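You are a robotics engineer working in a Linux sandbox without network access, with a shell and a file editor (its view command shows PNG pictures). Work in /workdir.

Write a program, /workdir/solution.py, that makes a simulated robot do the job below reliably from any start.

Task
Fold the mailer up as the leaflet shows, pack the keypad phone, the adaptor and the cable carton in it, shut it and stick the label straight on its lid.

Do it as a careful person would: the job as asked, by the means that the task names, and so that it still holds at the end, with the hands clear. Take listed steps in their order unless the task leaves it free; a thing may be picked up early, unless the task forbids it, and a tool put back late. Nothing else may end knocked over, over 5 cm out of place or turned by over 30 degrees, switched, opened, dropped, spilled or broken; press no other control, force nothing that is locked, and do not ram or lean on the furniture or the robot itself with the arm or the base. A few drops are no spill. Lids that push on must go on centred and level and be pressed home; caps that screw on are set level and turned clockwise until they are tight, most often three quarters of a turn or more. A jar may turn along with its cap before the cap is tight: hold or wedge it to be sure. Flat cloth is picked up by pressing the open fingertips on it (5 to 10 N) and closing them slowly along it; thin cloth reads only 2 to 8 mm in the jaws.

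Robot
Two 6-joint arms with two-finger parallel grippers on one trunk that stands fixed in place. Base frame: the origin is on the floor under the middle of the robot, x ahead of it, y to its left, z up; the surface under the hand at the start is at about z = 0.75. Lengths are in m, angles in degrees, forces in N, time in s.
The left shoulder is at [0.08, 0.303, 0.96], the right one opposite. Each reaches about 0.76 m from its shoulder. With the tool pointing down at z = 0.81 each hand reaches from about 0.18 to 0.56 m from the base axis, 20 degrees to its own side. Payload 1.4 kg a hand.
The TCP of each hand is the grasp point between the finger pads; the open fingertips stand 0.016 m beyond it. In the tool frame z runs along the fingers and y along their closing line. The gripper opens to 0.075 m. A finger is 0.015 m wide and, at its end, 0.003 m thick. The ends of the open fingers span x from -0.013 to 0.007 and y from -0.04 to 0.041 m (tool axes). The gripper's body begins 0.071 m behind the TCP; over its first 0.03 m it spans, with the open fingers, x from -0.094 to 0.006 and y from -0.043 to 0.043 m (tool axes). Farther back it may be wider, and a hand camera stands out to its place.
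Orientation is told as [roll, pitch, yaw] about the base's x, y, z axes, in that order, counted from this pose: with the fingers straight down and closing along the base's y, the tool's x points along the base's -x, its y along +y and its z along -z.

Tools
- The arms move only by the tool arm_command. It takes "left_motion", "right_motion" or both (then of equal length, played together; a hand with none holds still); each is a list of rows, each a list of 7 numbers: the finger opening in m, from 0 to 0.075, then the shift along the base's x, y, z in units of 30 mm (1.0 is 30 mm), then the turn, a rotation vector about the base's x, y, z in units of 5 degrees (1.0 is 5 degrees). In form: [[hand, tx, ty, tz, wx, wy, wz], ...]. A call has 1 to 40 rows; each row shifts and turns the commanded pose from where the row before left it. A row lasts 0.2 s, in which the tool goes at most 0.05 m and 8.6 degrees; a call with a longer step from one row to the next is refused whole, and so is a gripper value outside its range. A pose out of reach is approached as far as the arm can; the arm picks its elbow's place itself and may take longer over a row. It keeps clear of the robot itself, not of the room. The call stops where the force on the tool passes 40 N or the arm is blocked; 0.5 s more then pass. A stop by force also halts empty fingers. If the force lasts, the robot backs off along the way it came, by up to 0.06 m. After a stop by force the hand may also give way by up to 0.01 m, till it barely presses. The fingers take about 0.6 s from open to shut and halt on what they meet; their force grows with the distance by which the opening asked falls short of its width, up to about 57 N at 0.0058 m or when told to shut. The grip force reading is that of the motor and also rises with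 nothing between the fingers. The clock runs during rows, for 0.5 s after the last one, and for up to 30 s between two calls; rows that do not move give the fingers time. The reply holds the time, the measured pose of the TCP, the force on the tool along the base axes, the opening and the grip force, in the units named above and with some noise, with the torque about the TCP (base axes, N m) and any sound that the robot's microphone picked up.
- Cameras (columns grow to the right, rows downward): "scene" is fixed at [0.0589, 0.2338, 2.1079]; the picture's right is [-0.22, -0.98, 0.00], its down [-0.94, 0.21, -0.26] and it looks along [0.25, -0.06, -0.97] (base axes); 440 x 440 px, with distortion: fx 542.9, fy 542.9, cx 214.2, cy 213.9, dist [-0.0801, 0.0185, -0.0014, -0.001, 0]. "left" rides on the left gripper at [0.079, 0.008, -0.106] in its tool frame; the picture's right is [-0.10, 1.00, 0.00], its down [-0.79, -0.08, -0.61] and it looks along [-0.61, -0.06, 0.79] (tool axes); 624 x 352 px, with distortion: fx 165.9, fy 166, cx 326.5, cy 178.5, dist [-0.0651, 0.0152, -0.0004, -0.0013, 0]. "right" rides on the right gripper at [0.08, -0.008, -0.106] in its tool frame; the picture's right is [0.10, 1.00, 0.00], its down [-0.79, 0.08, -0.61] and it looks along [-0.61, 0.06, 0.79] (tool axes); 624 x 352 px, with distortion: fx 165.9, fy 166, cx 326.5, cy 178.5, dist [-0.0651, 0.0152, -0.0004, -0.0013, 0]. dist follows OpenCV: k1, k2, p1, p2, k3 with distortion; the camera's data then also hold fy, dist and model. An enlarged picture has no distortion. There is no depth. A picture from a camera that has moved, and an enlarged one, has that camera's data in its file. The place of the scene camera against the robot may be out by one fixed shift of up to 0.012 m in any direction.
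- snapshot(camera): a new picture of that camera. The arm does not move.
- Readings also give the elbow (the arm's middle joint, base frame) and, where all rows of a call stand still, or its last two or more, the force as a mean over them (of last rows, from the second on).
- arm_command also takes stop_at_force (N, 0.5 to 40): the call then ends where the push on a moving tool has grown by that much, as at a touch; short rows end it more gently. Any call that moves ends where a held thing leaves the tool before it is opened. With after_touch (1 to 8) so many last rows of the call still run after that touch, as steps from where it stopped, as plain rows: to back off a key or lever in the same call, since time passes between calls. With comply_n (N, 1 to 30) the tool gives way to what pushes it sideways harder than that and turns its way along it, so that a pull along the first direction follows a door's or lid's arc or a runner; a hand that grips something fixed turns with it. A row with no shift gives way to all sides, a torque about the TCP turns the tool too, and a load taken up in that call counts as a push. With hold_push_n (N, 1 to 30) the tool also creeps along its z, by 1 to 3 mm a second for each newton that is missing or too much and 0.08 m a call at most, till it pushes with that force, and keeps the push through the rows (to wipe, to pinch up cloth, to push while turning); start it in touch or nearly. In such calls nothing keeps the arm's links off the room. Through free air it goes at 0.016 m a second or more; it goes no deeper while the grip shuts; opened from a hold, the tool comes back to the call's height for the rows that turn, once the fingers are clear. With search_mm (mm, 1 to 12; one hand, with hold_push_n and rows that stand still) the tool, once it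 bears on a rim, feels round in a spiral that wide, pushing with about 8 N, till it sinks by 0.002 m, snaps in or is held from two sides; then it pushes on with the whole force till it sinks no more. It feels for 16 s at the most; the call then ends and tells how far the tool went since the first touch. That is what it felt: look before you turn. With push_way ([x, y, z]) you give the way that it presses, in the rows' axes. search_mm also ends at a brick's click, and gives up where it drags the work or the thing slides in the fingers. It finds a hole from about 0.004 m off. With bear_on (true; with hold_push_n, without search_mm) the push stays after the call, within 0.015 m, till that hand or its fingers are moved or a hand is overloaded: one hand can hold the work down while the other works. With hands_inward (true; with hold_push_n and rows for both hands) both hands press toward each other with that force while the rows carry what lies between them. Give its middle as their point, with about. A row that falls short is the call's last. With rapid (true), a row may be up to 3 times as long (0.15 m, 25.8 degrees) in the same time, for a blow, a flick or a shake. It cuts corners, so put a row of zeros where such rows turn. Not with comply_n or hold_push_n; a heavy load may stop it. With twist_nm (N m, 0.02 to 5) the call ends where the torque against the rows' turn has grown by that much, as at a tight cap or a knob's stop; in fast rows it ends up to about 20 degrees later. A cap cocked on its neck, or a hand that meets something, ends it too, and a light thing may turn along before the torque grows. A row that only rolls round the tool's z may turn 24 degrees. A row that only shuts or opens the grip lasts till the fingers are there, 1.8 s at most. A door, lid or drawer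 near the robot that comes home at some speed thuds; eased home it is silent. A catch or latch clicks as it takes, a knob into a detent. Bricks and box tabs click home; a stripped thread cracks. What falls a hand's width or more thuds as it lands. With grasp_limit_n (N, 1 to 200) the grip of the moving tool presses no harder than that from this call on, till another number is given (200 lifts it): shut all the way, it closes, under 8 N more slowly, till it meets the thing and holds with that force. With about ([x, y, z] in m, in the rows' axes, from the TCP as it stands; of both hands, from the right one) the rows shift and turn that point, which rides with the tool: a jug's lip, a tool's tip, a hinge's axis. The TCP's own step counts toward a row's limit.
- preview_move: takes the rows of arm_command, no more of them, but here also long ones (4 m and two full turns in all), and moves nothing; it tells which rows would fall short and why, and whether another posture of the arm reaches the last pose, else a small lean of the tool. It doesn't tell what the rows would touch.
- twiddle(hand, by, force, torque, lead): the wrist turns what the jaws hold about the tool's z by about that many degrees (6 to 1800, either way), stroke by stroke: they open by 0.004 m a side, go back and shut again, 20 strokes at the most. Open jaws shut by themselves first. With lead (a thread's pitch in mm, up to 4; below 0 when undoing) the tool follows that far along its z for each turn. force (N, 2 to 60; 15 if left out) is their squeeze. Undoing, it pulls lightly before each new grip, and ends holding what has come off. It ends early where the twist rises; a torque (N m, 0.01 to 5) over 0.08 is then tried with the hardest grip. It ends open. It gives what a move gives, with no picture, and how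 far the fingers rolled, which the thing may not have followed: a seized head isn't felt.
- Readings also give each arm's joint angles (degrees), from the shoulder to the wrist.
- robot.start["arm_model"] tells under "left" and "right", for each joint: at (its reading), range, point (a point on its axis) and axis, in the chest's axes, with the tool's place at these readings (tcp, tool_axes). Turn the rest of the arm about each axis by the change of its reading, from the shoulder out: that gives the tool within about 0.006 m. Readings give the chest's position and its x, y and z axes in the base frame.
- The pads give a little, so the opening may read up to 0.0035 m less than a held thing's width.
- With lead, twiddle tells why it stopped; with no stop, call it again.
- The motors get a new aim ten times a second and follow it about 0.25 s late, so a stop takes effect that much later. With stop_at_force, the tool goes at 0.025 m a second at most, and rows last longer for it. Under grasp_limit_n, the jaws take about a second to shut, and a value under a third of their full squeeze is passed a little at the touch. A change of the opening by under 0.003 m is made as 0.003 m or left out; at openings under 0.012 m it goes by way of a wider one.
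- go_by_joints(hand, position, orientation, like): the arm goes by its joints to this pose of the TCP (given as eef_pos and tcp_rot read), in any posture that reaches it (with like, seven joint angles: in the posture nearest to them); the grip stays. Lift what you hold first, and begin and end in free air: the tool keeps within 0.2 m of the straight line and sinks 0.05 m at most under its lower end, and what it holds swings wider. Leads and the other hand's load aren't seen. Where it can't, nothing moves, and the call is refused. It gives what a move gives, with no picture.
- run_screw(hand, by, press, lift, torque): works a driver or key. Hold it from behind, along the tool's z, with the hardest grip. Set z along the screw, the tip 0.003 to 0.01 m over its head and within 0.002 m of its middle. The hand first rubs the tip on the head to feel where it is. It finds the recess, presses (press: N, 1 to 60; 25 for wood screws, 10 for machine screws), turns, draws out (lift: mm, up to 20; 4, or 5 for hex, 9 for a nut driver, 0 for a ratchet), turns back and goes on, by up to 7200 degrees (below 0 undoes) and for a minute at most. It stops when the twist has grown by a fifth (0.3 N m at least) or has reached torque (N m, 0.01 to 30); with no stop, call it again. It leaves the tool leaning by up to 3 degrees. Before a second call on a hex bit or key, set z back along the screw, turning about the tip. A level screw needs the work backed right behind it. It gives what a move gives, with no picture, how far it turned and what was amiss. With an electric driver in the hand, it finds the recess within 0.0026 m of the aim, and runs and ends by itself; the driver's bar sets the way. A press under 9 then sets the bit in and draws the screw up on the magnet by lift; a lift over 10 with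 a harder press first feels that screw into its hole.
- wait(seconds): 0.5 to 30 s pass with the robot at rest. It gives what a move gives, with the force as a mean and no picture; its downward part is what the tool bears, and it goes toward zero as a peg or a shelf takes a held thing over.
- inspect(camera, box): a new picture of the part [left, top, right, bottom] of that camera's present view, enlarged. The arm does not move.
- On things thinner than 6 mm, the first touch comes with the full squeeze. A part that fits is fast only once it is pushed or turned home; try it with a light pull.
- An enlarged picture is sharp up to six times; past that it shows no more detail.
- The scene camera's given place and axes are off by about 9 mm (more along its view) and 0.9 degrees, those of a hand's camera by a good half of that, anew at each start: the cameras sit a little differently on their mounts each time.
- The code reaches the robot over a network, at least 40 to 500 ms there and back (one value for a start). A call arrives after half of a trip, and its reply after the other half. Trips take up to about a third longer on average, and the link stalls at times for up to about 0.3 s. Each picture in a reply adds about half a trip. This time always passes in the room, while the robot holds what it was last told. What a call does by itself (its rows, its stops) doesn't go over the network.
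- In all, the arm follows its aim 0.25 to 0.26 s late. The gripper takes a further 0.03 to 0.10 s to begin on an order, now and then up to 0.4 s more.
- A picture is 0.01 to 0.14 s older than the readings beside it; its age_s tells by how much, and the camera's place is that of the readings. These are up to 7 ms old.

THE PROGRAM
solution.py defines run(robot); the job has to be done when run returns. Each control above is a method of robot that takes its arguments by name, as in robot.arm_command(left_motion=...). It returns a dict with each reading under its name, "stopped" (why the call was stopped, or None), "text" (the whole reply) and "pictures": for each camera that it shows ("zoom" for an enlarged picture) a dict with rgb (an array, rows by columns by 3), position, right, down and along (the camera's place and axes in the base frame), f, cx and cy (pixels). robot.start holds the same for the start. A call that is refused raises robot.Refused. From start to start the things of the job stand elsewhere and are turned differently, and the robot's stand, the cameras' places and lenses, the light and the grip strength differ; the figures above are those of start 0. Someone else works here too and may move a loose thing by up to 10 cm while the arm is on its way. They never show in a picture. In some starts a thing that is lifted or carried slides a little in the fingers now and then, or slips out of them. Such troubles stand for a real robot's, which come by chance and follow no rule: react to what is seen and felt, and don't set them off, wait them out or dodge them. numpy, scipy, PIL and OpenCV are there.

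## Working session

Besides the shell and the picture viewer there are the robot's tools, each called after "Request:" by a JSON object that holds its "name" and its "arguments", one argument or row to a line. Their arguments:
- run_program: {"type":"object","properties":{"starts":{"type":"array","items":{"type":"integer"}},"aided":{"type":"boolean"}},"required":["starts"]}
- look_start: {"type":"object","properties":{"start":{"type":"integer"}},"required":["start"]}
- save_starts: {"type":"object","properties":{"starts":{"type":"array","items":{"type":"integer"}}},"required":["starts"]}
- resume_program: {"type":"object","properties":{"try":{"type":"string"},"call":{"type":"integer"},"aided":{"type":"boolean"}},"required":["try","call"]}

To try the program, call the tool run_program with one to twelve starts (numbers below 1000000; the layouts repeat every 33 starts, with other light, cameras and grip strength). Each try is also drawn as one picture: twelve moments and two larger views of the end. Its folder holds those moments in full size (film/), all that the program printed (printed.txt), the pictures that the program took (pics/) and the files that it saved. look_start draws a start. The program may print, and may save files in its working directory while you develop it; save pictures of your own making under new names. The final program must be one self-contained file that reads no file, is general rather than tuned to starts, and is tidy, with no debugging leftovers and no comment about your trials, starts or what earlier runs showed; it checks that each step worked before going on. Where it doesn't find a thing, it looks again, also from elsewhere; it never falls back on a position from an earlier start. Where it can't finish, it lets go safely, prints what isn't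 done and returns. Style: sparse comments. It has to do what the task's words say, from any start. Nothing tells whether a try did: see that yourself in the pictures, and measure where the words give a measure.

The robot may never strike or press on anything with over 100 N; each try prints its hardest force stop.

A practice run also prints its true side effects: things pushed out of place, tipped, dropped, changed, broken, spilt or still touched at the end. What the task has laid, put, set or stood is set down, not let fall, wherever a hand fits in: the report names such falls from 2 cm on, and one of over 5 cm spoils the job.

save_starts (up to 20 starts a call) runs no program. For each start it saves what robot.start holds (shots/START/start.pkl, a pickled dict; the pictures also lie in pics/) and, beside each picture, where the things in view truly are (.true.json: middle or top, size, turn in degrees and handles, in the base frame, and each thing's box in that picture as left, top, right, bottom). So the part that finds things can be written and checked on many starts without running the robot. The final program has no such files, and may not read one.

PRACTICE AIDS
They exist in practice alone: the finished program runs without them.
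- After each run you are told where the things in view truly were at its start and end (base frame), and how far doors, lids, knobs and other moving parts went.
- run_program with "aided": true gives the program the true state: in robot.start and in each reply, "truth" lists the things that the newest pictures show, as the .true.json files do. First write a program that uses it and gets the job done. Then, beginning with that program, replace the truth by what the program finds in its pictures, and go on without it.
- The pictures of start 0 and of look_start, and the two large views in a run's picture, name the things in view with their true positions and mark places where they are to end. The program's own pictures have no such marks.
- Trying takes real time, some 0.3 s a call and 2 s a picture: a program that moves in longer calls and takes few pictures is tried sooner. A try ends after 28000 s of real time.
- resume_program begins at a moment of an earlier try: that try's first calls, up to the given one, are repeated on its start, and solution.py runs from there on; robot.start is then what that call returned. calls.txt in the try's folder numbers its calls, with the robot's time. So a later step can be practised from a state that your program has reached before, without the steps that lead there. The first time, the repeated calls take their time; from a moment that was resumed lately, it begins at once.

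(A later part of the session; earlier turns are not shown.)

View /workdir/view/a.png

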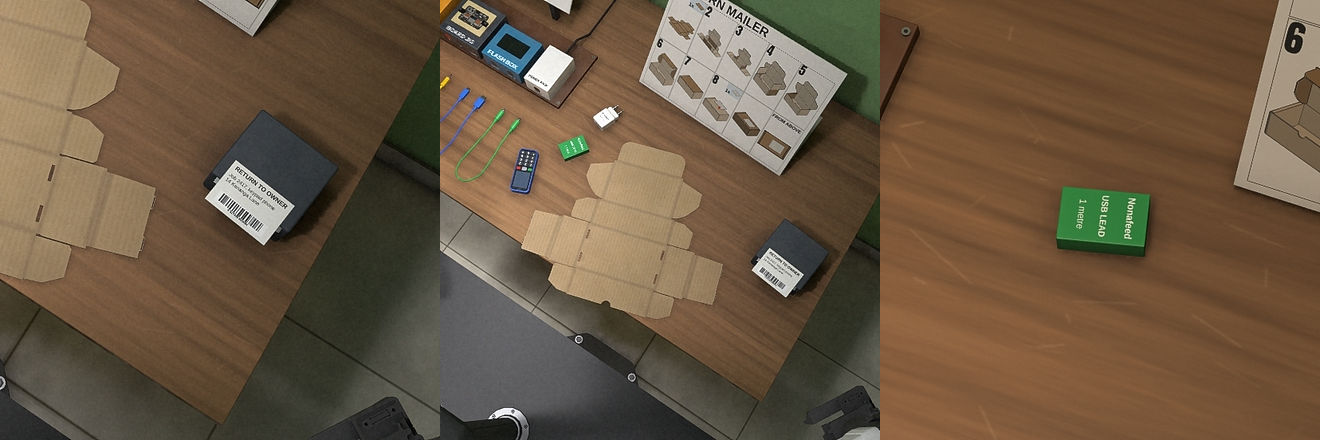

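```bash
cd /workdir && grep -c previews runs/088_start22/log.txt runs/088_start8/log.txt; grep -B3 "#### FAIL" runs/088_start22/log.txt | head -4 | cut -c1-100; sed -n '/#### place_blank/,/#### fold_ends/p' runs/088_start13/log.txt | grep -v "follow+" | cut -c1-120 | tail -32;  sed -n '/#### fold_ends/,/#### ABORT/p' runs/088_start13/log.txt | cut -c1-130 | head -32
```

```text
runs/088_start22/log.txt:10
runs/088_start8/log.txt:16
338 withdraw+1 L[-3 200 154] F[-1 1 -1] w75 m[8 0 1] -0 bw=89 fw=89 lbe=90 lfe=90 liw=95 low=90 lwt=
   .pack adaptor [ 11 -35  31] -1 t0
   .spot cable carton (0.668 0.135 76) [ -3 -12   9] 0 t0
#### FAIL pack_all Traceback (most recent call last):
85 crack_bac+2 R[-91 -78 72] F[-2 -9 5] w72 m[1 0 1] -0 fw=14
86 hold+2 L[90 69 78] F[-3 0 -1] w0 m[1 0 1] -0 fw=14
87 hold+3 L[86 72 4] F[1 -1 13] w0 m[1 0 2] -0 fw=14
88 hold+4 L[82 71 1] F[-1 0 26] w0 m[1 0 2] -0 fw=14
90 crack_bac+5 R[-95 -60 22] F[-13 -4 16] w72 m[1 -1 2] -0 fw=14
96 crack_bac+7 R[-67 -54 36] F[-3 -1 1] w2 g54 m[2 -1 8] -0 t7 bw=7 fw=45
105 crack_bac+16 R[-53 -55 83] F[1 0 1] w2 g53 m[8 -3 31] -0 t33 bw=32 fw=27 low=2
106 let_go+4 L[92 127 93] F[1 0 -2] w0 m[7 -3 31] -0 t32 fw=28
107 crack_bac+18 R[-40 -55 39] F[-4 -1 1] w2 g53 m[7 -1 8] -0 t6 fw=100
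108 crack_bac+19 R[-75 -56 30] F[1 1 0] w2 g53 m[-4 -4 4] -0 t3 fw=50
109 raise_bac+3 L[166 133 124] F[1 1 0] w50 m[-4 -5 4] -0 t3 fw=51
110 raise_bac+4 L[165 80 50] F[2 0 -1] w44 m[-4 -5 4] -0 t3 bw=28 fw=51 llwg=2
111 raise_bac+5 R[-61 -53 50] F[0 -1 -2] w70 m[-4 -5 1] -0 bw=28 fw=49
112 raise_bac+7 R[-75 -55 134] F[1 0 -2] w70 m[-4 -5 2] -0 bw=28 fw=49
113 hold+2 R[-30 -61 114] F[-2 -1 -1] w0 m[-4 -5 1] -0 bw=28 fw=49
114 hold+3 R[-32 -62 5] F[-3 0 13] w0 m[-4 -5 1] -0 bw=28 fw=49
115 hold+4 R[-35 -63 3] F[-5 -3 24] w0 m[-4 -5 1] -0 bw=28 fw=49
116 raise_bac+9 L[158 69 65] F[4 2 -1] w44 m[-3 -5 1] -0 bw=33 fw=49 llwg=4
122 raise_bac+12 L[130 139 99] F[-1 -2 0] w44 m[-3 -5 1] -0 bw=47 fw=49
123 raise_bac+13 L[154 155 81] F[-2 -1 1] w0 m[-3 -5 1] -0 bw=47 fw=49
124 let_go+4 R[-29 -59 118] F[0 1 -2] w0 m[-2 -4 1] -0 bw=46 fw=49
125 hold+2 R[ 0 -176 114] F[-1 0 0] w0 m[-2 -4 1] -0 
126 hold+3 R[-1 -178 2] F[1 0 14] w0 m[-2 -4 2] -0 
127 hold+4 R[-1 -178 1] F[1 -1 25] w0 m[-2 -4 2] -0 
128 raise_bac+16 L[134 77 98] F[2 1 0] w0 m[-2 -5 10] -0 t4 bw=57 llwg=4 row=2
136 raise_bac+21 L[83 68 119] F[-2 0 1] w0 m[-2 -4 2] -0 bw=82 lbe=-3 llwg=2 l=2 rbe=-3
137 let_go+4 L[84 158 139] F[-2 -2 1] w0 m[-2 -4 2] -0 lbe=-3 llwg=2 rbe=-3
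138 let_go+4 R[ 1 -175 122] F[-1 0 -1] w0 m[-2 -4 2] -0 lbe=-3 llwg=2 rbe=-3
   .measure {'front': 47.3, 'back': 76.8, 'lid': 0.4} 0.82 (0.367 0.027 4) [82.3, 1.6]
   track [367.  27.] 4.3 {'front': 47, 'back': 77, 'lid': 0} True
140 seen m[2 0 2] -0 
#### fold_ends call 140 t=236 real 473
#### fold_ends call 140 t=236 real 473
140 #### m[2 0 2] -0 
== ckpt fold_ends call 140
141 take_fron+4 R[-87 -41 116] F[-1 0 1] w75 m[2 0 2] -0 bw=77 fw=49 rbe=-3
  [142] >> right hand out of reach, approached as far as the arm can: row 3 (row 3: the arm would meet the robot's body; short by 
142 follow+5 R[-87 -40 77] F[0 1 2] w75 m[2 0 2] -0 bw=77 fw=49 rbe=-3
  [143] >> right hand out of reach, approached as far as the arm can: row 1 (row 1: the arm would meet the robot's body; short by 
143 take_fron+6 R[-87 -41 76] F[0 0 1] w71 m[2 0 2] -0 bw=77 fw=49 rbe=-3
144 take_fron+7 R[-74 -37 27] F[-1 0 1] w0 m[35 13 13] 5 t12 bw=75 fw=31 rbe=-3
145 stand_fro+1 R[-88 -66 3] F[-2 0 4] w0 m[36 12 1] 6 bw=70 fw=38 rbe=-3
146 carry+7 R[-45 -44 40] F[-2 0 0] w0 m[50 17 6] 7 t5 bw=70 fw=41 rbe=-3
147 follow+5 R[-44 -45 38] F[-1 0 2] w0 m[52 17 5] 8 t4 bw=70 fw=41 rbe=-3
148 follow+5 R[-44 -45 40] F[0 -1 -1] w0 m[52 18 3] 8 t2 bw=70 fw=42 rbe=-3
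149 carry+10 R[-71 -72 3] F[1 0 10] w0 m[53 18 1] 8 bw=70 fw=42 rbe=-3
   .measure {} 0.38 (0.417 0.049 12) [70.1, 0.2]
   .measure {} 0.39 (0.418 0.050 12) [70.1, 0.2]
   track [385.  20.] 0.0 {} False
151 seen m[34 29 1] 12 bw=70 fw=42 rbe=-3
   .measure {'back': 69.6} 0.68 (0.417 0.050 12) [70.1, 0.2]
   track [417.  50.] 12.1 {'back': 70} True
152 seen m[2 -1 1] -0 bw=70 fw=42 rbe=-3
153 fold_ear+10 L[69 190 115] F[0 0 2] w0 m[2 -1 1] -0 fw=42 lbe=-3
154 fold_ear+11 L[88 133 26] F[-1 0 0] w0 m[-1 -19 1] -2 bw=70 fw=42 lbe=-2
155 follow+5 L[52 126 35] F[1 -1 -3] w0 m[-1 -20 1] -2 bw=70 fw=42 lbe=-2
156 follow+5 L[46 113 46] F[0 0 -1] w0 m[-1 -20 1] -2 bw=70 fw=42 lbe=-2
157 follow+5 L[39 104 47] F[0 -1 -1] w0 m[-1 -20 1] -2 bw=70 fw=42 lbe=-2
158 follow+5 L[34 91 47] F[0 0 -2] w0 m[-1 -20 1] -2 bw=70 fw=42 lbe=-2
159 follow+5 L[41 76 48] F[-2 1 -1] w0 m[-1 -20 1] -2 bw=70 fw=42 lbe=-2
160 follow+5 L[52 65 42] F[-2 2 1] w0 m[-1 -20 1] -2 bw=70 fw=42 lbe=-2
161 follow+5 L[66 57 33] F[-2 1 0] w0 m[1 -19 2] -3 bw=69 fw=42 lbe=-2
162 fold_ear+14 L[11 129 54] F[1 -1 0] w0 m[1 -19 1] -3 fw=42 lbe=-2
163 fold_ear+15 L[2 149 138] F[0 -1 -2] w0 m[1 -19 1] -3 fw=42 lbe=-2
```

```bash
cd /workdir && grep "\.plan" runs/088_start*/log.txt | cut -c10-190; echo ==== 1; sed -n '/#### place_blank/,/#### fold_ends/p' runs/088_start1/log.txt | grep -E "pry_front [TF]|crack_bac\+[5-9]|STOP|>>|track|pry_front\+21|raise_bac\+(4|9|12|16|21)|measure" | cut -c1-130
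```

```text
start1/log.txt:   .plan 14.8 (0.375 0.070 15) (0.400 0.100 10) (0.400 0.100 10) (0.390 0.180 10) (0.400 0.060 5) (0.400 0.060 5) ['keypad phone', 'adaptor'] edge 0.228
start10/log.txt:   .plan 7.5 (0.405 -0.030 10) (0.405 0.010 5) (0.405 0.010 5) (0.405 0.060 5) (0.405 0.060 5) (0.405 0.060 5) ['keypad phone', 'cable carton'] edge 0.283
start12/log.txt:   .plan 7.7 (0.405 0.010 0) (0.410 0.030 0) (0.410 0.030 0) (0.410 0.100 0) (0.400 0.060 5) (0.400 0.060 5) ['keypad phone', 'adaptor'] edge 0.268
start13/log.txt:   .plan 7.3 (0.370 0.030 5) (0.385 0.020 0) (0.405 0.040 5) (0.395 0.160 0) (0.400 0.060 5) (0.400 0.060 5) [] edge 0.223
start131/log.txt:   .plan 2.8 (0.390 0.050 0) (0.390 0.050 0) (0.390 0.050 0) (0.405 0.100 0) (0.400 0.060 5) (0.400 0.060 5) [] edge 0.288
start17/log.txt:   .plan 5.4 (0.405 0.060 5) (0.405 0.060 5) (0.405 0.060 5) (0.405 0.060 5) (0.405 0.060 5) (0.405 0.060 5) ['adaptor'] edge 0.323
start22/log.txt:   .plan 2.0 (0.380 0.000 0) (0.410 -0.030 0) (0.410 -0.030 0) (0.410 -0.030 0) (0.410 -0.030 0) (0.390 0.060 5) [] edge 0.273
start3/log.txt:   .plan 2.7 (0.385 0.020 0) (0.395 0.010 0) (0.395 0.010 0) (0.385 0.070 0) (0.400 0.060 5) (0.400 0.060 5) [] edge 0.283
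start4/log.txt:   .plan 45.1 (0.365 0.030 20) (0.400 0.060 10) (0.395 0.050 10) (0.400 0.180 5) (0.400 0.060 5) (0.400 0.060 5) ['keypad phone', 'adaptor', 'cable carton'] edge 0.17
start7/log.txt:   .plan 164.3 (0.430 0.090 10) (0.440 0.110 10) (0.440 0.100 -5) (0.440 0.180 0) (0.430 0.030 0) (0.415 0.120 5) ['keypad phone', 'adaptor'] edge 0.398
start8/log.txt:   .plan 3.4 (0.410 0.020 0) (0.410 0.020 0) (0.410 0.020 0) (0.410 0.020 0) (0.410 0.020 0) (0.395 0.060 5) ['keypad phone'] edge 0.328
==== 1
134 pry_front+21 L[-79 60 78] F[2 0 -2] w75 m[5 3 2] 0 fw=13
   .pry_front True
   .measure {} 0.92 (0.377 0.064 15) [-0.0, 0.0]
   track [377.  64.] 14.8 {} True
142 crack_bac+5 R[-78 -58 25] F[-2 -1 0] w72 m[5 3 2] 0 fw=13
  [148] STOP stopped in row 3 (right hand): the held thing left the tool; the commanded pose is now the measured one [-0.3, 0.8, -
148 crack_bac+7 R[-70 -53 35] F[-1 1 0] w8 g5 m[7 1 10] 0 t8 bw=7 fw=36
164 pry_front+21 L[-84 67 70] F[1 0 -1] w75 m[7 -2 1] 2 fw=20
   .pry_front False
   .measure {} 0.88 (0.380 0.060 17) [0.0, 0.3]
   track [380.  60.] 16.7 {} True
172 crack_bac+5 R[-75 -56 27] F[-2 0 0] w70 m[6 2 2] 0 fw=20
  [178] STOP stopped in row 3 (right hand): the held thing left the tool; the commanded pose is now the measured one [0.8, 0.2, 1.
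178 crack_bac+7 R[-71 -55 34] F[0 0 0] w8 g3 m[7 1 10] 0 t7 bw=6 fw=36 l=2
195 pry_front+21 L[-87 66 67] F[1 -1 0] w75 m[6 -2 2] 1 fw=23
   .pry_front False
   .measure {} 0.89 (0.382 0.056 18) [-0.0, 0.3]
   track [382.  56.] 18.0 {} True
208 pry_front+21 L[-87 67 68] F[1 0 0] w75 m[3 3 1] 0 fw=24
   .pry_front False
   .measure {} 0.89 (0.380 0.056 18) [-0.0, 0.3]
   track [380.  56.] 18.1 {} True
215 crack_bac+5 R[-74 -57 27] F[-2 0 0] w70 m[6 1 2] -0 fw=24
220 crack_bac+7 R[-69 -54 36] F[-2 0 0] w2 g35 m[7 1 6] -0 t5 bw=5 fw=48
234 raise_bac+4 L[157 85 41] F[2 0 -2] w44 m[7 -2 4] -0 t2 bw=26 fw=51 llwg=2
240 raise_bac+9 L[150 75 56] F[2 0 -2] w44 m[8 -2 1] -1 bw=32 fw=49 llwg=5
249 raise_bac+12 L[124 147 88] F[-1 -1 -1] w44 m[9 -3 1] -1 bw=54 fw=49 llwg=6
255 raise_bac+16 L[130 85 91] F[3 3 0] w0 m[9 -3 7] -1 t3 bw=57 llwg=9 row=2
  [262] STOP stopped in row 2 (left hand): the arm was blocked (hand on something outside); the commanded pose is now the measured
263 raise_bac+21 L[68 78 109] F[-2 -1 0] w0 m[-62 -7 1] 20 bw=75 llwg=6
   .measure {'front': 47.3, 'back': 76.8, 'lid': -4.3} 0.66 (0.319 0.027 37) [74.6, -0.0]
   track [319.  27.] 37.5 {'front': 47, 'back': 77, 'lid': -4} True
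```

```bash
cd /workdir && echo ==== 4; sed -n '/#### place_blank/,/#### fold_ends/p' runs/088_start4/log.txt | grep -E "pry_front [TF]|crack_bac\+[5-9]|crack_bac\+1|STOP|>>|track|pry_front\+21|raise_bac\+(4|9|12|16|21)" | cut -c1-120 | tail -42
```

```text
==== 4
192 pry_front+21 L[-79 59 75] F[1 -1 0] w75 m[3 -9 2] -1 
   .pry_front False
   track [360.  35.] 20.9 {} True
201 pry_front+21 L[-79 59 74] F[1 -1 0] w74 m[3 -9 2] -1 fw=5
   .pry_front False
   track [360.  35.] 20.9 {} True
208 crack_bac+5 R[-97 -60 21] F[-17 -2 23] w72 m[3 -9 2] -1 fw=5
213 crack_bac+7 R[-77 -56 31] F[0 0 -1] w0 m[3 -9 2] -1 fw=5
227 pry_front+21 L[-79 59 75] F[1 -2 0] w74 m[3 -9 2] -1 fw=9
   .pry_front True
   track [360.  35.] 20.9 {} True
235 crack_bac+5 R[-82 -57 23] F[-3 0 2] w70 m[3 -8 2] -1 fw=8
  [241] STOP stopped in row 3 (right hand): the held thing left the tool; the commanded pose is now the measured one [0.
241 crack_bac+7 R[-71 -57 32] F[-1 0 0] w7 g4 m[4 -10 7] 0 t5 bw=5 fw=39
258 pry_front+21 L[-86 69 65] F[1 -3 0] w75 m[2 -11 2] 0 fw=21
   .pry_front False
   track [360.  32.] 22.5 {} True
265 crack_bac+5 R[-96 -60 22] F[-16 -2 21] w73 m[4 -13 2] -2 fw=21
  [266] STOP stopped in row 2 (left hand): the force on the tool passed its limit at 41 N (the readings are from after t
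267 crack_bac+7 R[-72 -56 36] F[-5 0 8] w3 g22 m[12 -12 1] -2 fw=50
276 crack_bac+16 R[-56 -57 85] F[1 -1 2] w3 g21 m[18 -13 24] -2 t24 bw=24 fw=36
278 crack_bac+18 R[-31 -56 47] F[-2 -1 4] w3 g22 m[17 -10 2] -2 fw=103
279 crack_bac+19 R[-67 -53 37] F[2 1 3] w3 g22 m[15 -10 2] -2 fw=52
281 raise_bac+4 L[158 88 38] F[2 0 -2] w44 m[16 -10 1] -2 bw=3 fw=52 l=-4
287 raise_bac+9 L[149 74 55] F[1 0 -2] w44 m[14 -10 1] -2 bw=8 fw=46 l=-2
294 raise_bac+12 L[123 150 84] F[1 -2 -3] w44 m[14 -10 1] -2 fw=46
300 raise_bac+16 L[126 82 87] F[1 0 -1] w0 m[15 -10 2] -2 bw=9 l=-2
311 raise_bac+21 L[77 78 106] F[-1 2 1] w0 m[15 -10 2] -2 bw=9
   track [372.  37.] 22.3 {'front': 52, 'back': 27, 'lid': -29} True
```

```bash
cd /workdir && for s in 17 7; do echo ==== $s; sed -n '/#### fold_ends/,/#### fold_right_ears/p' runs/088_start$s/log.txt | grep -E "clamp|take_ears|measure|STOP|>>|stand_" | cut -c1-130 | tail -14;  sed -n '/#### fold_right_ears/,/#### FAIL/p' runs/088_start$s/log.txt | grep -v "^   \.\|==" | cut -c1-150 | head -36; done
```

```text
==== 17
252 clamp_ear+13 L[8 93 11] F[1 1 5] w3 g9 m[10 -9 1] -0 bw=84 fw=85 lbe=89 lfe=89 llwg=3
   .measure {'back': 84.6} 0.57 (0.404 0.060 7) [84.4, 1.3]
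254 clamp_ear+13 L[8 92 10] F[0 0 6] w3 g9 m[10 -9 1] -0 bw=85 fw=86 lbe=89 lfe=89 llwg=3
   .measure {'back': 85.2} 0.59 (0.404 0.060 7) [85.0, 1.3]
256 clamp_ear+13 L[8 92 10] F[1 1 7] w3 g10 m[10 -8 1] -0 bw=85 fw=86 lbe=90 lfe=89 llwg=3
   .measure {'back': 85.5} 0.58 (0.404 0.060 7) [85.2, 1.3]
258 clamp_ear+13 L[8 92 8] F[-1 1 8] w3 g10 m[10 -8 1] -0 bw=86 fw=86 lbe=90 lfe=90 llwg=3
   .measure {'back': 86.1} 0.59 (0.404 0.060 7) [85.9, 1.3]
260 clamp_ear+14 L[8 92 8] F[0 1 10] w2 g59 m[10 -8 1] -0 bw=86 fw=86 lbe=90 lfe=90 llwg=3
261 clamp_ear+15 L[4 93 5] F[-1 0 19] w2 g59 m[10 -8 1] -0 bw=86 fw=86 lbe=90 lfe=89 llwg=3
289 take_ears+2 R[-20 -91 100] F[0 -1 2] w36 m[11 -8 1] -0 bw=86 fw=86 lbe=89 lfe=89 rbe=80 rfe=96
294 take_ears+4 R[5 -93 12] F[0 0 1] w36 m[11 -8 1] -0 fw=86 lbe=89 lfe=89 rbe=80 rfe=96
295 take_ears+5 R[4 -92 10] F[1 2 1] w2 g59 m[11 -8 1] -0 fw=86 lbe=89 lfe=89 rbe=80 rfe=89
296 take_ears+6 R[3 -93 9] F[1 1 16] w2 g59 m[11 -8 1] -0 fw=86 lbe=89 lfe=89 rbe=80 rfe=89
#### fold_right_ears call 299 t=497 real 1110
299 #### m[10 -8 2] -0 bw=77 fw=86 lbe=86 lfe=87 rbe=80 rfe=89
300 raise_sid+6 L[2 250 100] F[-2 -4 0] w0 m[10 -8 2] -0 bw=77 fw=87 rbe=80 rfe=89
301 raise_sid+7 R[6 -96 15] F[1 1 -1] w2 g59 m[9 -11 18] 2 t9 bw=76 fw=84 rbe=80 rfe=88 row=9
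302 raise_sid+8 L[5 209 41] F[-1 0 1] w0 m[11 -14 18] 1 t9 bw=76 fw=84 liw=2 low=4 lwt=2 rbe=80 rfe=88 row=9
303 raise_sid+9 R[4 -94 8] F[0 -2 17] w2 g59 m[10 -10 3] 1 t1 bw=75 fw=87 liw=8 low=17 lwt=8 rbe=80 rfe=88
304 follow+5 L[6 188 68] F[2 2 -1] w0 m[10 -10 3] 1 t1 fw=87 lbe=86 liw=10 low=28 lwt=11 rbe=80 rfe=88
305 follow+5 L[1 159 91] F[2 2 -2] w0 m[10 -10 3] 1 t1 fw=87 lbe=86 lfe=87 liw=7 low=50 lwt=8 rbe=80 rfe=88
306 follow+5 L[2 131 105] F[1 1 -2] w0 m[10 -10 3] 1 t1 lbe=86 lfe=87 liw=6 llwg=2 low=67 lwt=7 rbe=80 rfe=88
307 follow+5 L[1 102 110] F[2 1 -1] w0 m[10 -10 3] 1 t1 lbe=87 lfe=89 liw=5 llwg=2 low=83 lwt=6 rbe=80 rfe=88
308 follow+5 L[1 84 106] F[-2 2 1] w0 m[10 -10 2] 1 t1 lbe=90 lfe=90 liw=9 llwg=2 low=90 lwt=11 rbe=80 rfe=88
309 follow+5 L[1 80 100] F[-2 5 1] w20 m[11 -10 2] 1 lbe=92 lfe=90 liw=13 llwg=2 low=90 lwt=30 rbe=80 rfe=88
310 follow+5 L[1 76 88] F[-2 3 2] w45 m[11 -10 2] 1 lbe=95 lfe=90 liw=13 llwg=2 low=90 lwt=55 rbe=80 rfe=88
311 follow+5 L[0 75 75] F[-1 2 2] w58 m[11 -10 2] 1 lbe=97 lfe=90 liw=22 llwg=2 low=90 lwt=64 rbe=80 rfe=88
312 follow+5 L[1 76 58] F[0 1 3] w58 m[11 -10 2] 1 fw=88 lbe=98 lfe=90 liw=41 low=90 lwt=67 rbe=80 rfe=88
313 follow+5 L[2 78 44] F[0 0 2] w58 m[11 -10 2] 1 fw=88 lbe=96 lfe=90 liw=62 low=90 lwt=62 rbe=80 rfe=88
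314 follow+5 L[2 80 43] F[-1 -1 1] w58 m[10 -10 2] 1 fw=88 lbe=92 lfe=89 liw=65 low=89 lwt=62 rbe=80 rfe=88
315 follow+5 L[-1 84 41] F[-2 -1 1] w59 m[9 -9 2] 2 fw=88 lbe=89 lfe=89 liw=69 low=88 lwt=62 rbe=80 rfe=87
316 roll_side+5 L[1 93 15] F[0 -4 2] w56 m[9 -9 1] 2 fw=88 lbe=89 lfe=89 liw=102 low=89 lwt=51 rbe=80 rfe=87
317 roll_side+11 L[4 95 9] F[0 -2 0] w8 g59 m[10 -8 2] 1 fw=88 lbe=90 lfe=90 liw=124 low=90 lwt=55 rbe=80 rfe=88
318 roll_side+12 L[2 93 8] F[0 -1 5] w11 g12 m[10 -8 1] 1 fw=88 lbe=90 lfe=90 liw=123 low=90 lwt=54 rbe=80 rfe=88
319 roll_side+13 L[-3 94 0] F[-1 -2 19] w11 g11 m[10 -8 1] 1 fw=88 lbe=90 lfe=90 liw=123 low=90 lwt=55 rbe=80 rfe=88
320 roll_side+14 L[1 95 4] F[-4 -2 11] w8 g58 m[10 -8 1] 1 fw=88 lbe=90 lfe=90 liw=124 low=90 lwt=56 rbe=80 rfe=88
321 roll_side+15 L[1 95 4] F[-1 -3 11] w8 g59 m[10 -8 1] 1 fw=88 lbe=90 lfe=90 liw=123 low=90 lwt=56 rbe=80 rfe=88
322 roll_side+10 L[8 89 13] F[1 0 -1] w40 m[10 -9 2] 1 fw=88 lbe=89 lfe=90 liw=114 low=90 lwt=44 rbe=80 rfe=89
323 roll_side+11 L[5 95 9] F[2 -3 -1] w8 g59 m[9 -8 2] 1 fw=88 lbe=90 lfe=90 liw=124 low=90 lwt=56 rbe=80 rfe=88
324 roll_side+12 L[4 94 7] F[1 -1 5] w10 g9 m[9 -8 1] 1 fw=88 lbe=90 lfe=90 liw=122 low=90 lwt=56 rbe=80 rfe=88
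325 roll_side+13 L[-3 95 0] F[1 -2 17] w10 g6 m[9 -8 1] 1 fw=88 lbe=90 lfe=90 liw=121 low=90 lwt=58 rbe=80 rfe=88
326 roll_side+14 L[2 94 4] F[-1 0 11] w8 g59 m[9 -8 1] 1 fw=88 lbe=90 lfe=90 liw=121 low=90 lwt=59 rbe=80 rfe=88
327 roll_side+15 L[2 94 4] F[0 -1 11] w8 g59 m[9 -8 1] 1 fw=88 lbe=90 lfe=90 liw=121 low=90 lwt=59 rbe=80 rfe=88
328 roll_side+10 L[7 92 12] F[0 -1 -2] w40 m[9 -8 2] 1 fw=89 lbe=89 lfe=89 liw=111 low=89 lwt=50 rbe=80 rfe=88
329 roll_side+11 L[4 94 8] F[1 -4 0] w8 g59 m[9 -8 2] 2 fw=89 lbe=90 lfe=90 liw=123 low=90 lwt=57 rbe=80 rfe=88
330 roll_side+12 L[3 95 7] F[1 -2 3] w9 g10 m[8 -8 1] 2 fw=89 lbe=90 lfe=90 liw=120 low=90 lwt=59 rbe=80 rfe=88
331 roll_side+13 L[-3 96 0] F[1 -3 17] w9 g10 m[8 -8 1] 2 fw=89 lbe=90 lfe=90 liw=119 low=90 lwt=61 rbe=80 rfe=88
332 roll_side+14 L[1 95 4] F[0 -1 10] w8 g59 m[8 -8 1] 2 fw=89 lbe=90 lfe=90 liw=119 low=90 lwt=61 rbe=80 rfe=88
333 roll_side+15 L[1 95 4] F[0 -1 11] w8 g59 m[8 -8 1] 2 fw=89 lbe=90 lfe=90 liw=119 low=90 lwt=61 rbe=80 rfe=88
==== 7
235 clamp_ear+13 L[10 92 16] F[0 0 4] w3 g9 m[11 4 1] 1 bw=80 fw=87 lbe=89 lfe=89 llwg=6
   .measure {'back': 78.9} 0.56 (0.440 0.111 10) [79.6, 1.3]
237 clamp_ear+13 L[9 92 14] F[1 0 6] w3 g9 m[11 4 1] 1 bw=83 fw=87 lbe=89 lfe=89 llwg=6
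   .measure {'back': 82.4} 0.53 (0.440 0.111 10) [83.2, 1.3]
239 clamp_ear+13 L[8 91 12] F[1 0 7] w3 g10 m[11 4 1] 1 bw=85 fw=87 lbe=90 lfe=90 llwg=6
   .measure {'back': 84.0} 0.48 (0.440 0.111 10) [84.8, 1.3]
241 clamp_ear+13 L[6 91 7] F[0 1 6] w3 g6 m[11 4 1] 1 bw=91 fw=87 lbe=90 lfe=90 llwg=6
   .measure {'back': 90.4} 0.47 (0.440 0.110 10) [91.1, 1.3]
243 clamp_ear+14 L[6 92 7] F[0 2 6] w2 g56 m[11 4 1] 1 bw=91 fw=87 lbe=90 lfe=90 llwg=6
244 clamp_ear+15 L[3 92 5] F[0 1 17] w2 g56 m[11 4 1] 1 bw=91 fw=87 lbe=90 lfe=90 llwg=6
270 take_ears+2 R[-20 -93 95] F[0 0 0] w36 m[11 4 2] 1 bw=91 fw=87 lbe=90 lfe=90 rbe=88 rfe=89
274 take_ears+4 R[4 -92 12] F[2 -1 1] w36 m[11 4 2] 1 fw=87 lbe=90 lfe=90 rbe=88 rfe=89
275 take_ears+5 R[3 -94 8] F[-2 0 2] w2 g56 m[12 4 2] 1 fw=87 lbe=90 lfe=90 rbe=90 rfe=90
276 take_ears+6 R[-2 -93 2] F[1 0 14] w2 g55 m[12 4 1] 1 fw=87 lbe=90 lfe=90 rbe=90 rfe=90
#### fold_right_ears call 279 t=410 real 982
279 #### m[12 4 1] 1 bw=91 fw=87 lfe=87 llwg=5 rbe=90 rfe=90
280 carry+7 R[-25 -104 14] F[3 2 -2] w2 g56 m[9 -12 4] -14 t1 bw=91 fw=87 lfe=87 llwg=5 rbe=90 rfe=90
281 follow+5 R[-25 -103 12] F[1 0 0] w2 g55 m[9 -12 3] -14 t1 bw=91 fw=87 lfe=87 llwg=5 rbe=90 rfe=90
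282 follow+5 R[-23 -104 14] F[1 1 -1] w2 g56 m[11 -12 4] -14 t1 bw=91 fw=87 lfe=87 llwg=5 rbe=90 rfe=90
283 follow+5 R[-18 -100 19] F[-1 -1 -1] w2 g56 m[16 -8 10] -14 t1 bw=91 fw=87 lfe=87 llwg=5 rbe=90 rfe=90
284 follow+5 R[-18 -100 19] F[1 1 -1] w2 g56 m[16 -7 10] -14 t1 bw=91 fw=87 lfe=87 llwg=5 rbe=90 rfe=90
285 carry+10 R[-26 -101 3] F[-1 2 17] w2 g56 m[11 -9 1] -14 bw=91 fw=87 lfe=87 llwg=5 rbe=90 rfe=90
   track [440. 100.] -5.0 {} False
287 seen m[13 5 1] 1 bw=91 fw=87 lfe=87 llwg=5 rbe=90 rfe=90
288 raise_sid+6 L[-2 248 103] F[-3 -3 1] w0 m[13 5 1] 1 bw=91 fw=87 rbe=90 rfe=90
289 raise_sid+7 R[7 -94 12] F[3 4 -1] w2 g56 m[14 6 18] 1 t9 bw=91 fw=87 rbe=90 rfe=90 row=9
290 raise_sid+8 L[1 206 45] F[-2 -1 0] w0 m[16 4 18] 1 t9 bw=91 fw=87 liw=2 low=5 lwt=2 rbe=90 rfe=90 row=9
291 raise_sid+9 R[2 -91 3] F[1 2 15] w2 g56 m[14 8 2] 1 t1 bw=92 fw=88 liw=8 low=18 lwt=9 rbe=90 rfe=90
292 follow+5 L[2 191 66] F[2 4 -1] w0 m[14 8 2] 1 bw=92 fw=88 liw=10 low=27 lwt=11 rbe=90 rfe=90
293 follow+5 L[-1 156 91] F[3 3 -1] w0 m[14 8 2] 1 fw=88 lfe=87 liw=7 llwg=5 low=52 lwt=8 rbe=90 rfe=90
294 follow+5 L[-1 138 102] F[2 4 0] w0 m[14 8 3] 1 t1 fw=88 lfe=87 liw=6 llwg=5 low=62 lwt=7 rbe=90 rfe=90
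295 follow+5 L[5 132 107] F[2 10 0] w0 m[18 5 5] 0 t2 fw=88 lfe=87 liw=10 llwg=5 low=60 lwt=9 rbe=92 rfe=91 row=2
296 follow+5 L[5 129 107] F[0 10 0] w0 m[19 3 5] 0 t2 fw=88 lfe=87 liw=10 llwg=5 low=60 lwt=9 rbe=92 rfe=92 row=2
297 follow+5 L[4 128 106] F[-1 10 1] w0 m[19 3 5] 0 t2 fw=88 lfe=87 liw=10 llwg=5 low=59 lwt=10 rbe=92 rfe=92 row=2
298 follow+5 L[4 128 105] F[0 10 2] w0 m[19 2 5] 0 t2 fw=88 lfe=87 liw=11 llwg=5 low=59 lwt=10 rbe=92 rfe=92 row=2
299 follow+5 L[7 125 103] F[2 14 0] w0 m[22 -9 3] 0 t1 fw=88 lfe=87 liw=12 llwg=5 low=58 lwt=11 rbe=90 rfe=90 row=2
300 follow+5 L[6 127 102] F[-2 21 0] w18 m[24 -21 3] 1 t1 fw=88 liw=13 llwg=5 low=57 lwt=11 rbe=87 rfe=88 row=2
301 follow+5 L[5 143 102] F[-3 24 6] w43 m[24 -21 1] 1 fw=88 liw=16 llwg=7 low=55 lwt=13 rbe=88 rfe=88
302 follow+5 L[3 149 102] F[-5 24 14] w55 m[24 -21 1] 1 bw=92 fw=88 liw=26 llwg=7 lwt=15 rbe=88 rfe=88
  [303] STOP stopped in row 2 (left hand): the force on the tool passed its limit at 40 N (the readings are from after the stop); the commanded pose i
303 follow+5 L[11 108 73] F[1 1 1] w55 m[28 -16 2] 0 lbe=89 lfe=88 liw=82 llwg=6 low=37 lwt=40 rbe=90 rfe=90
304 roll_side+5 L[32 102 61] F[-13 5 28] w57 m[41 -20 2] -6 t1 lbe=88 lfe=89 liw=84 llwg=6 low=41 lwt=40 rbe=91 rfe=91
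305 roll_side+11 L[34 77 60] F[-10 2 24] w0 m[41 -20 2] -6 t1 lbe=88 lfe=83 liw=84 llwg=6 low=39 lwt=40 rbe=91 rfe=91
306 roll_side+12 L[34 78 58] F[-10 3 28] w0 m[41 -20 2] -6 t1 lbe=88 lfe=83 liw=84 llwg=6 low=38 lwt=40 rbe=92 rfe=91
  [307] STOP stopped in row 3 (left hand): the force on the tool passed its limit at 43 N (the readings are from after the stop); the commanded pose i
307 roll_side+13 L[41 84 66] F[0 1 2] w4 m[43 -19 2] -6 t1 lbe=88 lfe=83 liw=86 llwg=6 low=36 lwt=38 rbe=92 rfe=91
  [308] STOP stopped in row 9 (left hand): the force on the tool passed its limit at 40 N (the readings are from after the stop); the commanded pose i
308 roll_side+14 L[12 100 13] F[0 1 1] w1 m[38 -18 2] -3 t1 fw=88 lbe=87 lfe=85 liw=140 lwt=39 rbe=90 rfe=90
309 roll_side+15 L[12 100 12] F[1 0 1] w1 m[38 -18 2] -3 t1 fw=88 lbe=87 lfe=85 liw=140 lwt=39 rbe=90 rfe=90
310 roll_side+10 L[5 109 20] F[0 5 1] w39 m[38 -20 2] -3 fw=88 lbe=87 lfe=86 liw=139 low=5 lwt=34 rbe=90 rfe=91
```

```bash
cd /workdir && for s in 3 10; do echo ==== $s; sed -n '/#### pack_all/,/#### shut/p' runs/088_start$s/log.txt | grep -v "==" | grep -E "hold_fron\+[78]|fold_|measure|track|STOP|>>|shut_lid|press_lid|####" | sed -E 's/ (l|r)(be|fe|iw|ow|wt)=[0-9-]+//g' | cut -c1-130 | head -44; done
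```

```text
==== 3
#### pack_all call 385 t=674 real 1518
385 #### m[-63 -63 1] 26 
390 hold_fron+7 L[-54 45 45] F[0 0 0] w0 m[-70 -69 1] 32 bw=91 fw=90
391 hold_fron+8 L[-100 80 5] F[-1 3 9] w0 m[-72 -69 1] 38 bw=91 fw=90 llwg=3 l=2
   .measure {} 0.08 (0.354 0.036 13) [91.2, 2.5]
   .measure {} 0.26 (0.327 0.018 46) [91.2, 2.5]
   track [400.  60.] 5.0 {} False
397 fold_tuck+2 R[60 -127 213] F[2 0 1] w50 m[-68 -51 1] 43 bw=91 llwg=2 l=2
400 fold_tuck+4 R[57 -57 195] F[-4 0 0] w22 m[-68 -51 1] 43 bw=91 llwg=2 l=2
410 fold_tuck+7 R[34 -56 176] F[2 -1 0] w30 m[-72 -50 1] 42 bw=91 l=2
411 fold_tuck+8 R[34 -139 200] F[-3 2 0] w30 m[-72 -51 1] 42 bw=91
412 fold_wing+2 R[80 -169 144] F[1 0 0] w0 m[-72 -51 1] 42 bw=91 l=2
413 fold_wing+3 R[87 -125 112] F[-2 -1 1] w0 m[-72 -51 1] 42 bw=91
423 fold_wing+7 R[41 -146 115] F[-3 1 0] w0 m[-118 -20 1] 55 bw=91
   .measure {} 0.02 (0.348 0.046 -8) [90.7, 0.2]
   .measure {} 0.35 (0.263 0.026 61) [90.7, 0.2]
   track [400.  60.] 5.0 {} False
434 hold_fron+7 R[-54 -40 51] F[-1 -1 2] w0 m[-115 -20 1] 57 bw=91 fw=90
435 hold_fron+8 R[-66 -47 33] F[-2 2 22] w0 m[-115 -20 2] 57 bw=91 fw=90
436 fold_wing+2 L[80 171 146] F[0 0 1] w0 m[-115 -20 2] 57 bw=91 fw=90
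437 fold_wing+3 L[90 126 118] F[0 1 1] w0 m[-115 -20 2] 57 bw=91 fw=90
447 fold_wing+7 L[39 148 118] F[-3 -1 0] w0 m[-115 -21 2] 57 bw=91 fw=90
   .measure {'tuck': 64.0} 0.00 (0.240 0.041 -3) [90.6, 0.3]
   .measure {'tuck': 65.6} 0.28 (0.295 0.013 67) [90.6, 0.3]
   track [400.  60.] 5.0 {'tuck': 64} False
#### fold_flaps call 454 t=798 real 1773
454 #### m[-104 -26 1] 61 
455 shut_lid+4 L[49 11 240] F[-3 3 -3] w42 m[-104 -26 1] 61 bw=91
471 press_lid+4 L[-41 10 70] F[0 1 2] w48 m[-128 -6 1] 42 t3 bw=91 fw=90 l=55
472 press_lid+4 L[-52 16 69] F[0 2 1] w56 m[-127 -8 1] 40 t5 bw=91 fw=90 l=47
473 press_lid+4 L[-51 16 64] F[-2 2 1] w56 m[-128 -8 1] 40 t3 bw=91 fw=90 l=46
474 press_lid+4 L[-48 14 59] F[2 -1 8] w56 m[-130 -8 1] 38 bw=91 fw=90 l=46
475 press_lid+5 L[-48 16 54] F[2 0 15] w56 m[-131 -8 1] 38 bw=91 fw=90 l=46
   .measure {} 0.05 (0.344 0.039 -16) [91.2, 32.6]
   .measure {} 0.06 (0.222 -0.005 46) [91.2, 32.6]
   track [400.  60.] 5.0 {} False
#### shut call 479 t=837 real 1836
==== 10
#### pack_all call 415 t=622 real 1476
415 #### m[10 -22 1] -4 
421 hold_fron+7 L[-49 43 50] F[0 -1 4] w2 g54 m[6 -19 1] -1 bw=89 fw=89
422 hold_fron+8 L[-54 46 45] F[1 0 21] w2 g54 m[6 -19 2] -1 bw=89 fw=89
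423 fold_tuck+2 R[58 -128 212] F[1 -1 0] w50 m[6 -19 2] -1 bw=89 fw=89
426 fold_tuck+4 R[57 -60 188] F[-4 0 0] w22 m[6 -19 2] -1 fw=89 l=-2 rlwg=-19
  [436] STOP stopped in row 4 (right hand): the held thing left the tool; the commanded pose is now the measured one [0.8, 0.1, 0.
436 fold_tuck+7 R[35 -67 148] F[0 -1 0] w22 m[13 -15 3] 3 t1 fw=90 rlwg=-15 tf=116
437 fold_tuck+8 R[35 -138 198] F[-4 1 0] w30 m[14 -13 2] 3 bw=89 fw=90 rlwg=-15
438 fold_wing+2 R[79 -168 145] F[1 1 0] w0 m[14 -13 2] 3 bw=89 fw=90 rlwg=-15
439 fold_wing+3 R[85 -124 112] F[-5 -1 0] w0 m[14 -13 2] 3 fw=90 rlwg=-27
449 fold_wing+7 R[41 -144 117] F[-3 1 1] w0 m[14 -13 2] 2 fw=90 rlwg=-15
   .measure {} 0.20 (0.415 0.057 7) [89.4, -1.3]
   .measure {} 0.19 (0.415 0.058 7) [89.4, -1.3]
   track [403.  63.] 4.6 {} False
460 hold_fron+7 R[-53 -43 46] F[0 -1 3] w3 g54 m[5 -12 1] 0 bw=89 fw=90 rlwg=-15
461 hold_fron+8 R[-57 -48 40] F[0 0 21] w3 g54 m[5 -12 2] 0 bw=89 fw=90 rlwg=-15
462 fold_wing+2 L[74 173 138] F[2 1 1] w0 m[5 -12 2] 0 bw=89 fw=90
463 fold_wing+3 L[84 127 108] F[1 1 1] w0 m[5 -12 2] 0 bw=89 fw=90
473 fold_wing+7 L[35 150 112] F[0 -1 0] w0 m[5 -12 1] 0 fw=89
   .measure {'tuck': 34.9} 0.25 (0.407 0.058 5) [89.2, -1.2]
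   .measure {'tuck': 70.3} 0.34 (0.407 0.058 5) [89.2, -1.2]
   track [403.  63.] 4.6 {'tuck': 64} False
#### fold_flaps call 480 t=725 real 1794
480 #### m[5 -12 1] 0 
481 shut_lid+4 L[42 15 231] F[-4 4 -2] w43 m[5 -12 1] 0 bw=89 rlwg=-15 tf=69
494 press_lid+4 L[-31 12 75] F[1 1 5] w47 g5 m[0 -14 1] 0 bw=91 fw=89 llwg=-16 l=69 tf=108
495 press_lid+4 L[-38 12 74] F[0 2 4] w57 m[-1 -14 1] 0 bw=91 fw=89 llwg=-19 l=76 tf=101
496 press_lid+4 L[-39 13 67] F[0 1 6] w57 m[-1 -14 1] 0 bw=91 fw=89 llwg=-25 l=85 tf=94
497 press_lid+4 L[-38 12 62] F[1 -1 8] w56 m[-1 -14 1] 0 bw=91 fw=89 llwg=-27 l=89 tf=91
498 press_lid+5 L[-39 12 61] F[-2 -1 24] w56 m[-1 -14 1] 0 bw=91 fw=89 llwg=-27 l=89 tf=91
   .measure {} 0.22 (0.401 0.054 5) [91.0, 75.1]
   .measure {} 0.22 (0.401 0.053 5) [91.0, 75.1]
   track [403.  63.] 4.6 {} False
#### shut call 502 t=756 real 1855
```

```bash
cd /workdir && for s in 3 10; do echo ==== $s; sed -n '/#### fold_right_side/,/#### pack_all/p' runs/088_start$s/log.txt | grep -E "set_down|\.pack|\.pick|measure|>>|STOP" | sed -E 's/ (l|r)(be|fe|iw|ow|wt)=[0-9-]+//g' | cut -c1-110; done; for s in 12 131; do echo ==== $s; sed -n '/#### fold_right_side/,$p' runs/088_start$s/log.txt | grep -E "\.pack|measure|>>|fold_wing\+7|fold_tuck\+8|press_lid\+5|_label " | sed -E 's/ (l|r)(be|fe|iw|ow|wt)=[0-9-]+//g' | cut -c1-110; done
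```

```text
==== 3
   .pick True keypad phone (0, 27) w47
321 set_down+2 L[1 3 94] F[-2 1 -1] w46 g25 m[10 -17 1] -2 bw=90 fw=89
  [324] >> the left forearm leant on something, up to 12 N
324 set_down+6 L[14 -8 14] F[0 1 7] w46 g25 m[9 -16 1] -4 bw=88 fw=89 l=-11
325 set_down+9 L[11 -5 14] F[1 0 -1] w56 m[7 -15 3] -4 t2 bw=88 fw=89 l=-8
326 set_down+10 L[3 2 96] F[1 0 -2] w56 m[1 -13 1] -4 bw=89 fw=89 l=-2
   .set_down True keypad phone (0.406 0.081 -84) [ 1  5 11] 0 t0
   .pack keypad phone [ 4 13 11] 94 t0
   .pick True adaptor (0, 39) w38
352 set_down+2 L[-5 -30 94] F[-1 3 0] w38 g20 m[2 -13 1] -4 bw=89 fw=89
354 set_down+6 L[-1 -33 28] F[0 0 2] w38 g20 m[2 -13 1] -4 bw=89 fw=89
355 set_down+9 L[-3 -31 28] F[0 0 0] w48 m[2 -13 1] -4 bw=89 fw=89
356 set_down+10 L[-3 -30 96] F[0 0 -2] w48 m[2 -13 1] -4 bw=89 fw=89
   .set_down True adaptor (0.404 0.050 6) [17  4 31] 1 t0
   .pack adaptor [ 14 -12  31] 5 t0
   .pick True cable carton (0, 27) w41
374 set_down+2 L[7 36 98] F[-1 3 0] w41 g20 m[-59 -46 1] 27 bw=91 l=4
378 set_down+6 L[11 24 51] F[-4 6 21] w41 g20 m[-60 -57 2] 27 bw=91 l=4
379 set_down+9 L[15 24 47] F[-1 2 11] w51 m[-61 -63 1] 25 bw=91 l=3
380 set_down+10 L[7 34 96] F[-1 1 0] w51 m[-63 -63 1] 26 bw=91
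   .set_down True cable carton (0.408 0.113 6) [ 7 -1  9] -1 t0
   .pack cable carton [111  49   9] -27 t0
   .measure {} 0.05 (0.356 0.022 9) [91.1, 1.2]
   .measure {} 0.27 (0.340 0.004 35) [91.1, 1.2]
==== 10
   .pick True keypad phone (0, 27) w47
359 set_down+2 L[0 2 91] F[-3 2 -2] w47 g21 m[7 -12 1] -1 bw=89 fw=89
  [363] >> the left forearm leant on something, up to 8 N
363 set_down+6 L[8 -4 9] F[-2 1 2] w47 g21 m[7 -12 3] -1 t1 bw=88 fw=89
364 set_down+9 L[8 -4 9] F[2 0 2] w56 m[7 -12 3] -1 t1 bw=88 fw=89
365 set_down+10 L[3 0 92] F[0 0 0] w57 m[0 -7 1] -1 bw=89 fw=89 l=-2
   .set_down True keypad phone (0.405 0.063 -85) [ 1  1 11] -2 t0
   .pack keypad phone [ 3  6 11] -91 t0
   .pick True adaptor (180, 27) w37
383 set_down+2 L[16 -29 93] F[-2 2 -1] w37 g21 m[1 -27 5] -7 t4 bw=90 fw=89 l=-3
385 set_down+6 L[17 -32 23] F[-1 -1 3] w37 g21 m[15 -35 2] 1 bw=89 fw=89
386 set_down+9 L[17 -33 24] F[0 1 -1] w48 m[15 -35 1] 0 bw=89 fw=89
387 set_down+10 L[17 -29 92] F[-1 1 0] w48 m[15 -35 1] 0 bw=89 fw=89 l=-2
   .set_down True adaptor (0.422 0.033 5) [-4  0 31] -1 t0
   .pack adaptor [-3  4 31] 179 t0
   .pick True cable carton (180, 33) w41
403 set_down+2 L[5 32 94] F[-2 2 -1] w41 g20 m[15 -35 1] 0 bw=89 fw=89 l=-2
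408 set_down+6 L[13 24 28] F[0 -1 1] w41 g20 m[12 -28 1] -2 bw=89 fw=89
409 set_down+9 L[11 26 27] F[0 0 0] w51 m[10 -22 1] -4 bw=89 fw=89
410 set_down+10 L[8 30 96] F[-1 0 -1] w51 m[10 -22 1] -4 bw=89 fw=89
   .set_down True cable carton (0.407 0.094 5) [ 5 -4 29] -1 t0
   .pack cable carton [ 0 49 29] 3 t0
   .measure {} 0.30 (0.414 0.047 1) [89.2, -0.8]
   .measure {} 0.39 (0.414 0.047 1) [89.2, -0.8]
==== 12
  [386] >> the left forearm leant on something, up to 7 N
   .pack keypad phone [ 2 -2 11] 91 t0
   .pack adaptor [ -5 -23  31] 175 t0
   .pack cable carton [ 1 32 29] 173 t0
   .measure {} 0.22 (0.421 0.055 9) [89.1, -1.5]
   .measure {} 0.31 (0.421 0.055 9) [89.1, -1.5]
466 fold_tuck+8 R[35 -139 198] F[-2 1 0] w30 m[9 -11 2] 2 bw=89 fw=91 rlwg=-7
477 fold_wing+7 R[41 -146 114] F[-3 1 2] w0 m[7 -11 2] 1 fw=91 rlwg=94
   .measure {} 0.29 (0.405 0.051 7) [89.2, -1.2]
   .measure {} 0.35 (0.406 0.051 7) [89.2, -1.2]
500 fold_wing+7 L[42 147 114] F[-2 -1 2] w0 m[5 -11 1] 0 fw=90 llwg=90 rlwg=94
   .measure {'tuck': 89.3} 0.31 (0.402 0.050 6) [89.3, -1.0]
   .measure {'tuck': 87.5} 0.34 (0.403 0.050 6) [89.3, -1.0]
524 press_lid+5 L[-42 11 59] F[0 -2 21] w56 m[-1 -10 1] 1 bw=91 fw=89 llwg=90 l=91 tf=88
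   .measure {} 0.31 (0.396 0.051 7) [91.1, 91.4]
   .measure {} 0.38 (0.397 0.051 7) [91.1, 91.4]
   .find_label (0.416 -0.356 -7) [ 0 -2 75] -1 t0
   .pinch_label 0.07904108071983341 (0.416 -0.353 -7) [ 3 -5 81] -1 t0 58.1 0.0
   .peel_label True [ -3  26 161] 3 t38 57.7
   .lay_label [ 1  2 74] -2 t11
  [561] STOP stopped in row 19 (left hand): the force on the tool passed its limit at 40 N (the readings are f
  [564] STOP stopped in row 3 (left hand): the force on the tool passed its limit at 40 N (the readings are fr
   .press_label [-1  0 64] 0 t3
#### stick_label call 566 t=967 real 2315
== ckpt stick_label call 566
==== 131
  [336] >> the left forearm leant on something, up to 7 N
   .pack keypad phone [ 1 -6 11] 89 t0
   .pack adaptor [  8 -36  31] 0 t0
   .pack cable carton [11 25 29] -180 t0
   .measure {} 0.31 (0.397 0.063 5) [89.1, -0.6]
   .measure {} 0.27 (0.400 0.063 5) [89.1, -0.6]
  [426] STOP stopped in row 4 (right hand): the held thing left the tool; the commanded pose is now the measur
430 fold_tuck+8 R[37 -139 197] F[-4 2 0] w31 m[0 10 1] 2 bw=90 fw=90
441 fold_wing+7 R[43 -146 114] F[-4 1 0] w0 m[-2 9 1] 1 fw=89 rlwg=90
   .measure {} 0.38 (0.402 0.065 6) [89.2, -1.4]
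   .measure {} 0.34 (0.403 0.065 5) [89.2, -1.4]
466 fold_wing+7 L[36 150 111] F[-2 -1 0] w0 m[-3 9 1] 1 fw=89 llwg=94 rlwg=90
   .measure {'tuck': 65.1} 0.29 (0.401 0.065 5) [89.2, -1.3]
   .measure {'tuck': 73.6} 0.33 (0.402 0.065 4) [89.2, -1.3]
490 press_lid+5 L[-46 13 61] F[-1 -1 23] w56 m[-10 12 1] 1 bw=91 fw=89 llwg=93 l=92 rlwg=90 tf=88
   .measure {} 0.46 (0.395 0.067 6) [91.0, 91.5]
   .find_label (0.561 -0.223 39) [ 0  6 75] 0 t0
   .pinch_label 0.07462635687271037 (0.561 -0.228 39) [ 5  8 84] 0 t12 56.2 0.0
   .peel_label True [  0  40 156] 7 t37 56.2
   .lay_label [-7  0 71] 5 t4
  [523] STOP stopped in row 4 (left hand): the force on the tool passed its limit at 40 N (the readings are fr
  [530] STOP stopped in row 3 (left hand): the force on the tool passed its limit at 40 N (the readings are fr
  [532] STOP stopped in row 3 (left hand): the force on the tool passed its limit at 40 N (the readings are fr
   .press_label [-9  0 64] 6 t3
#### stick_label call 535 t=970 real 2208
== ckpt stick_label call 535
```

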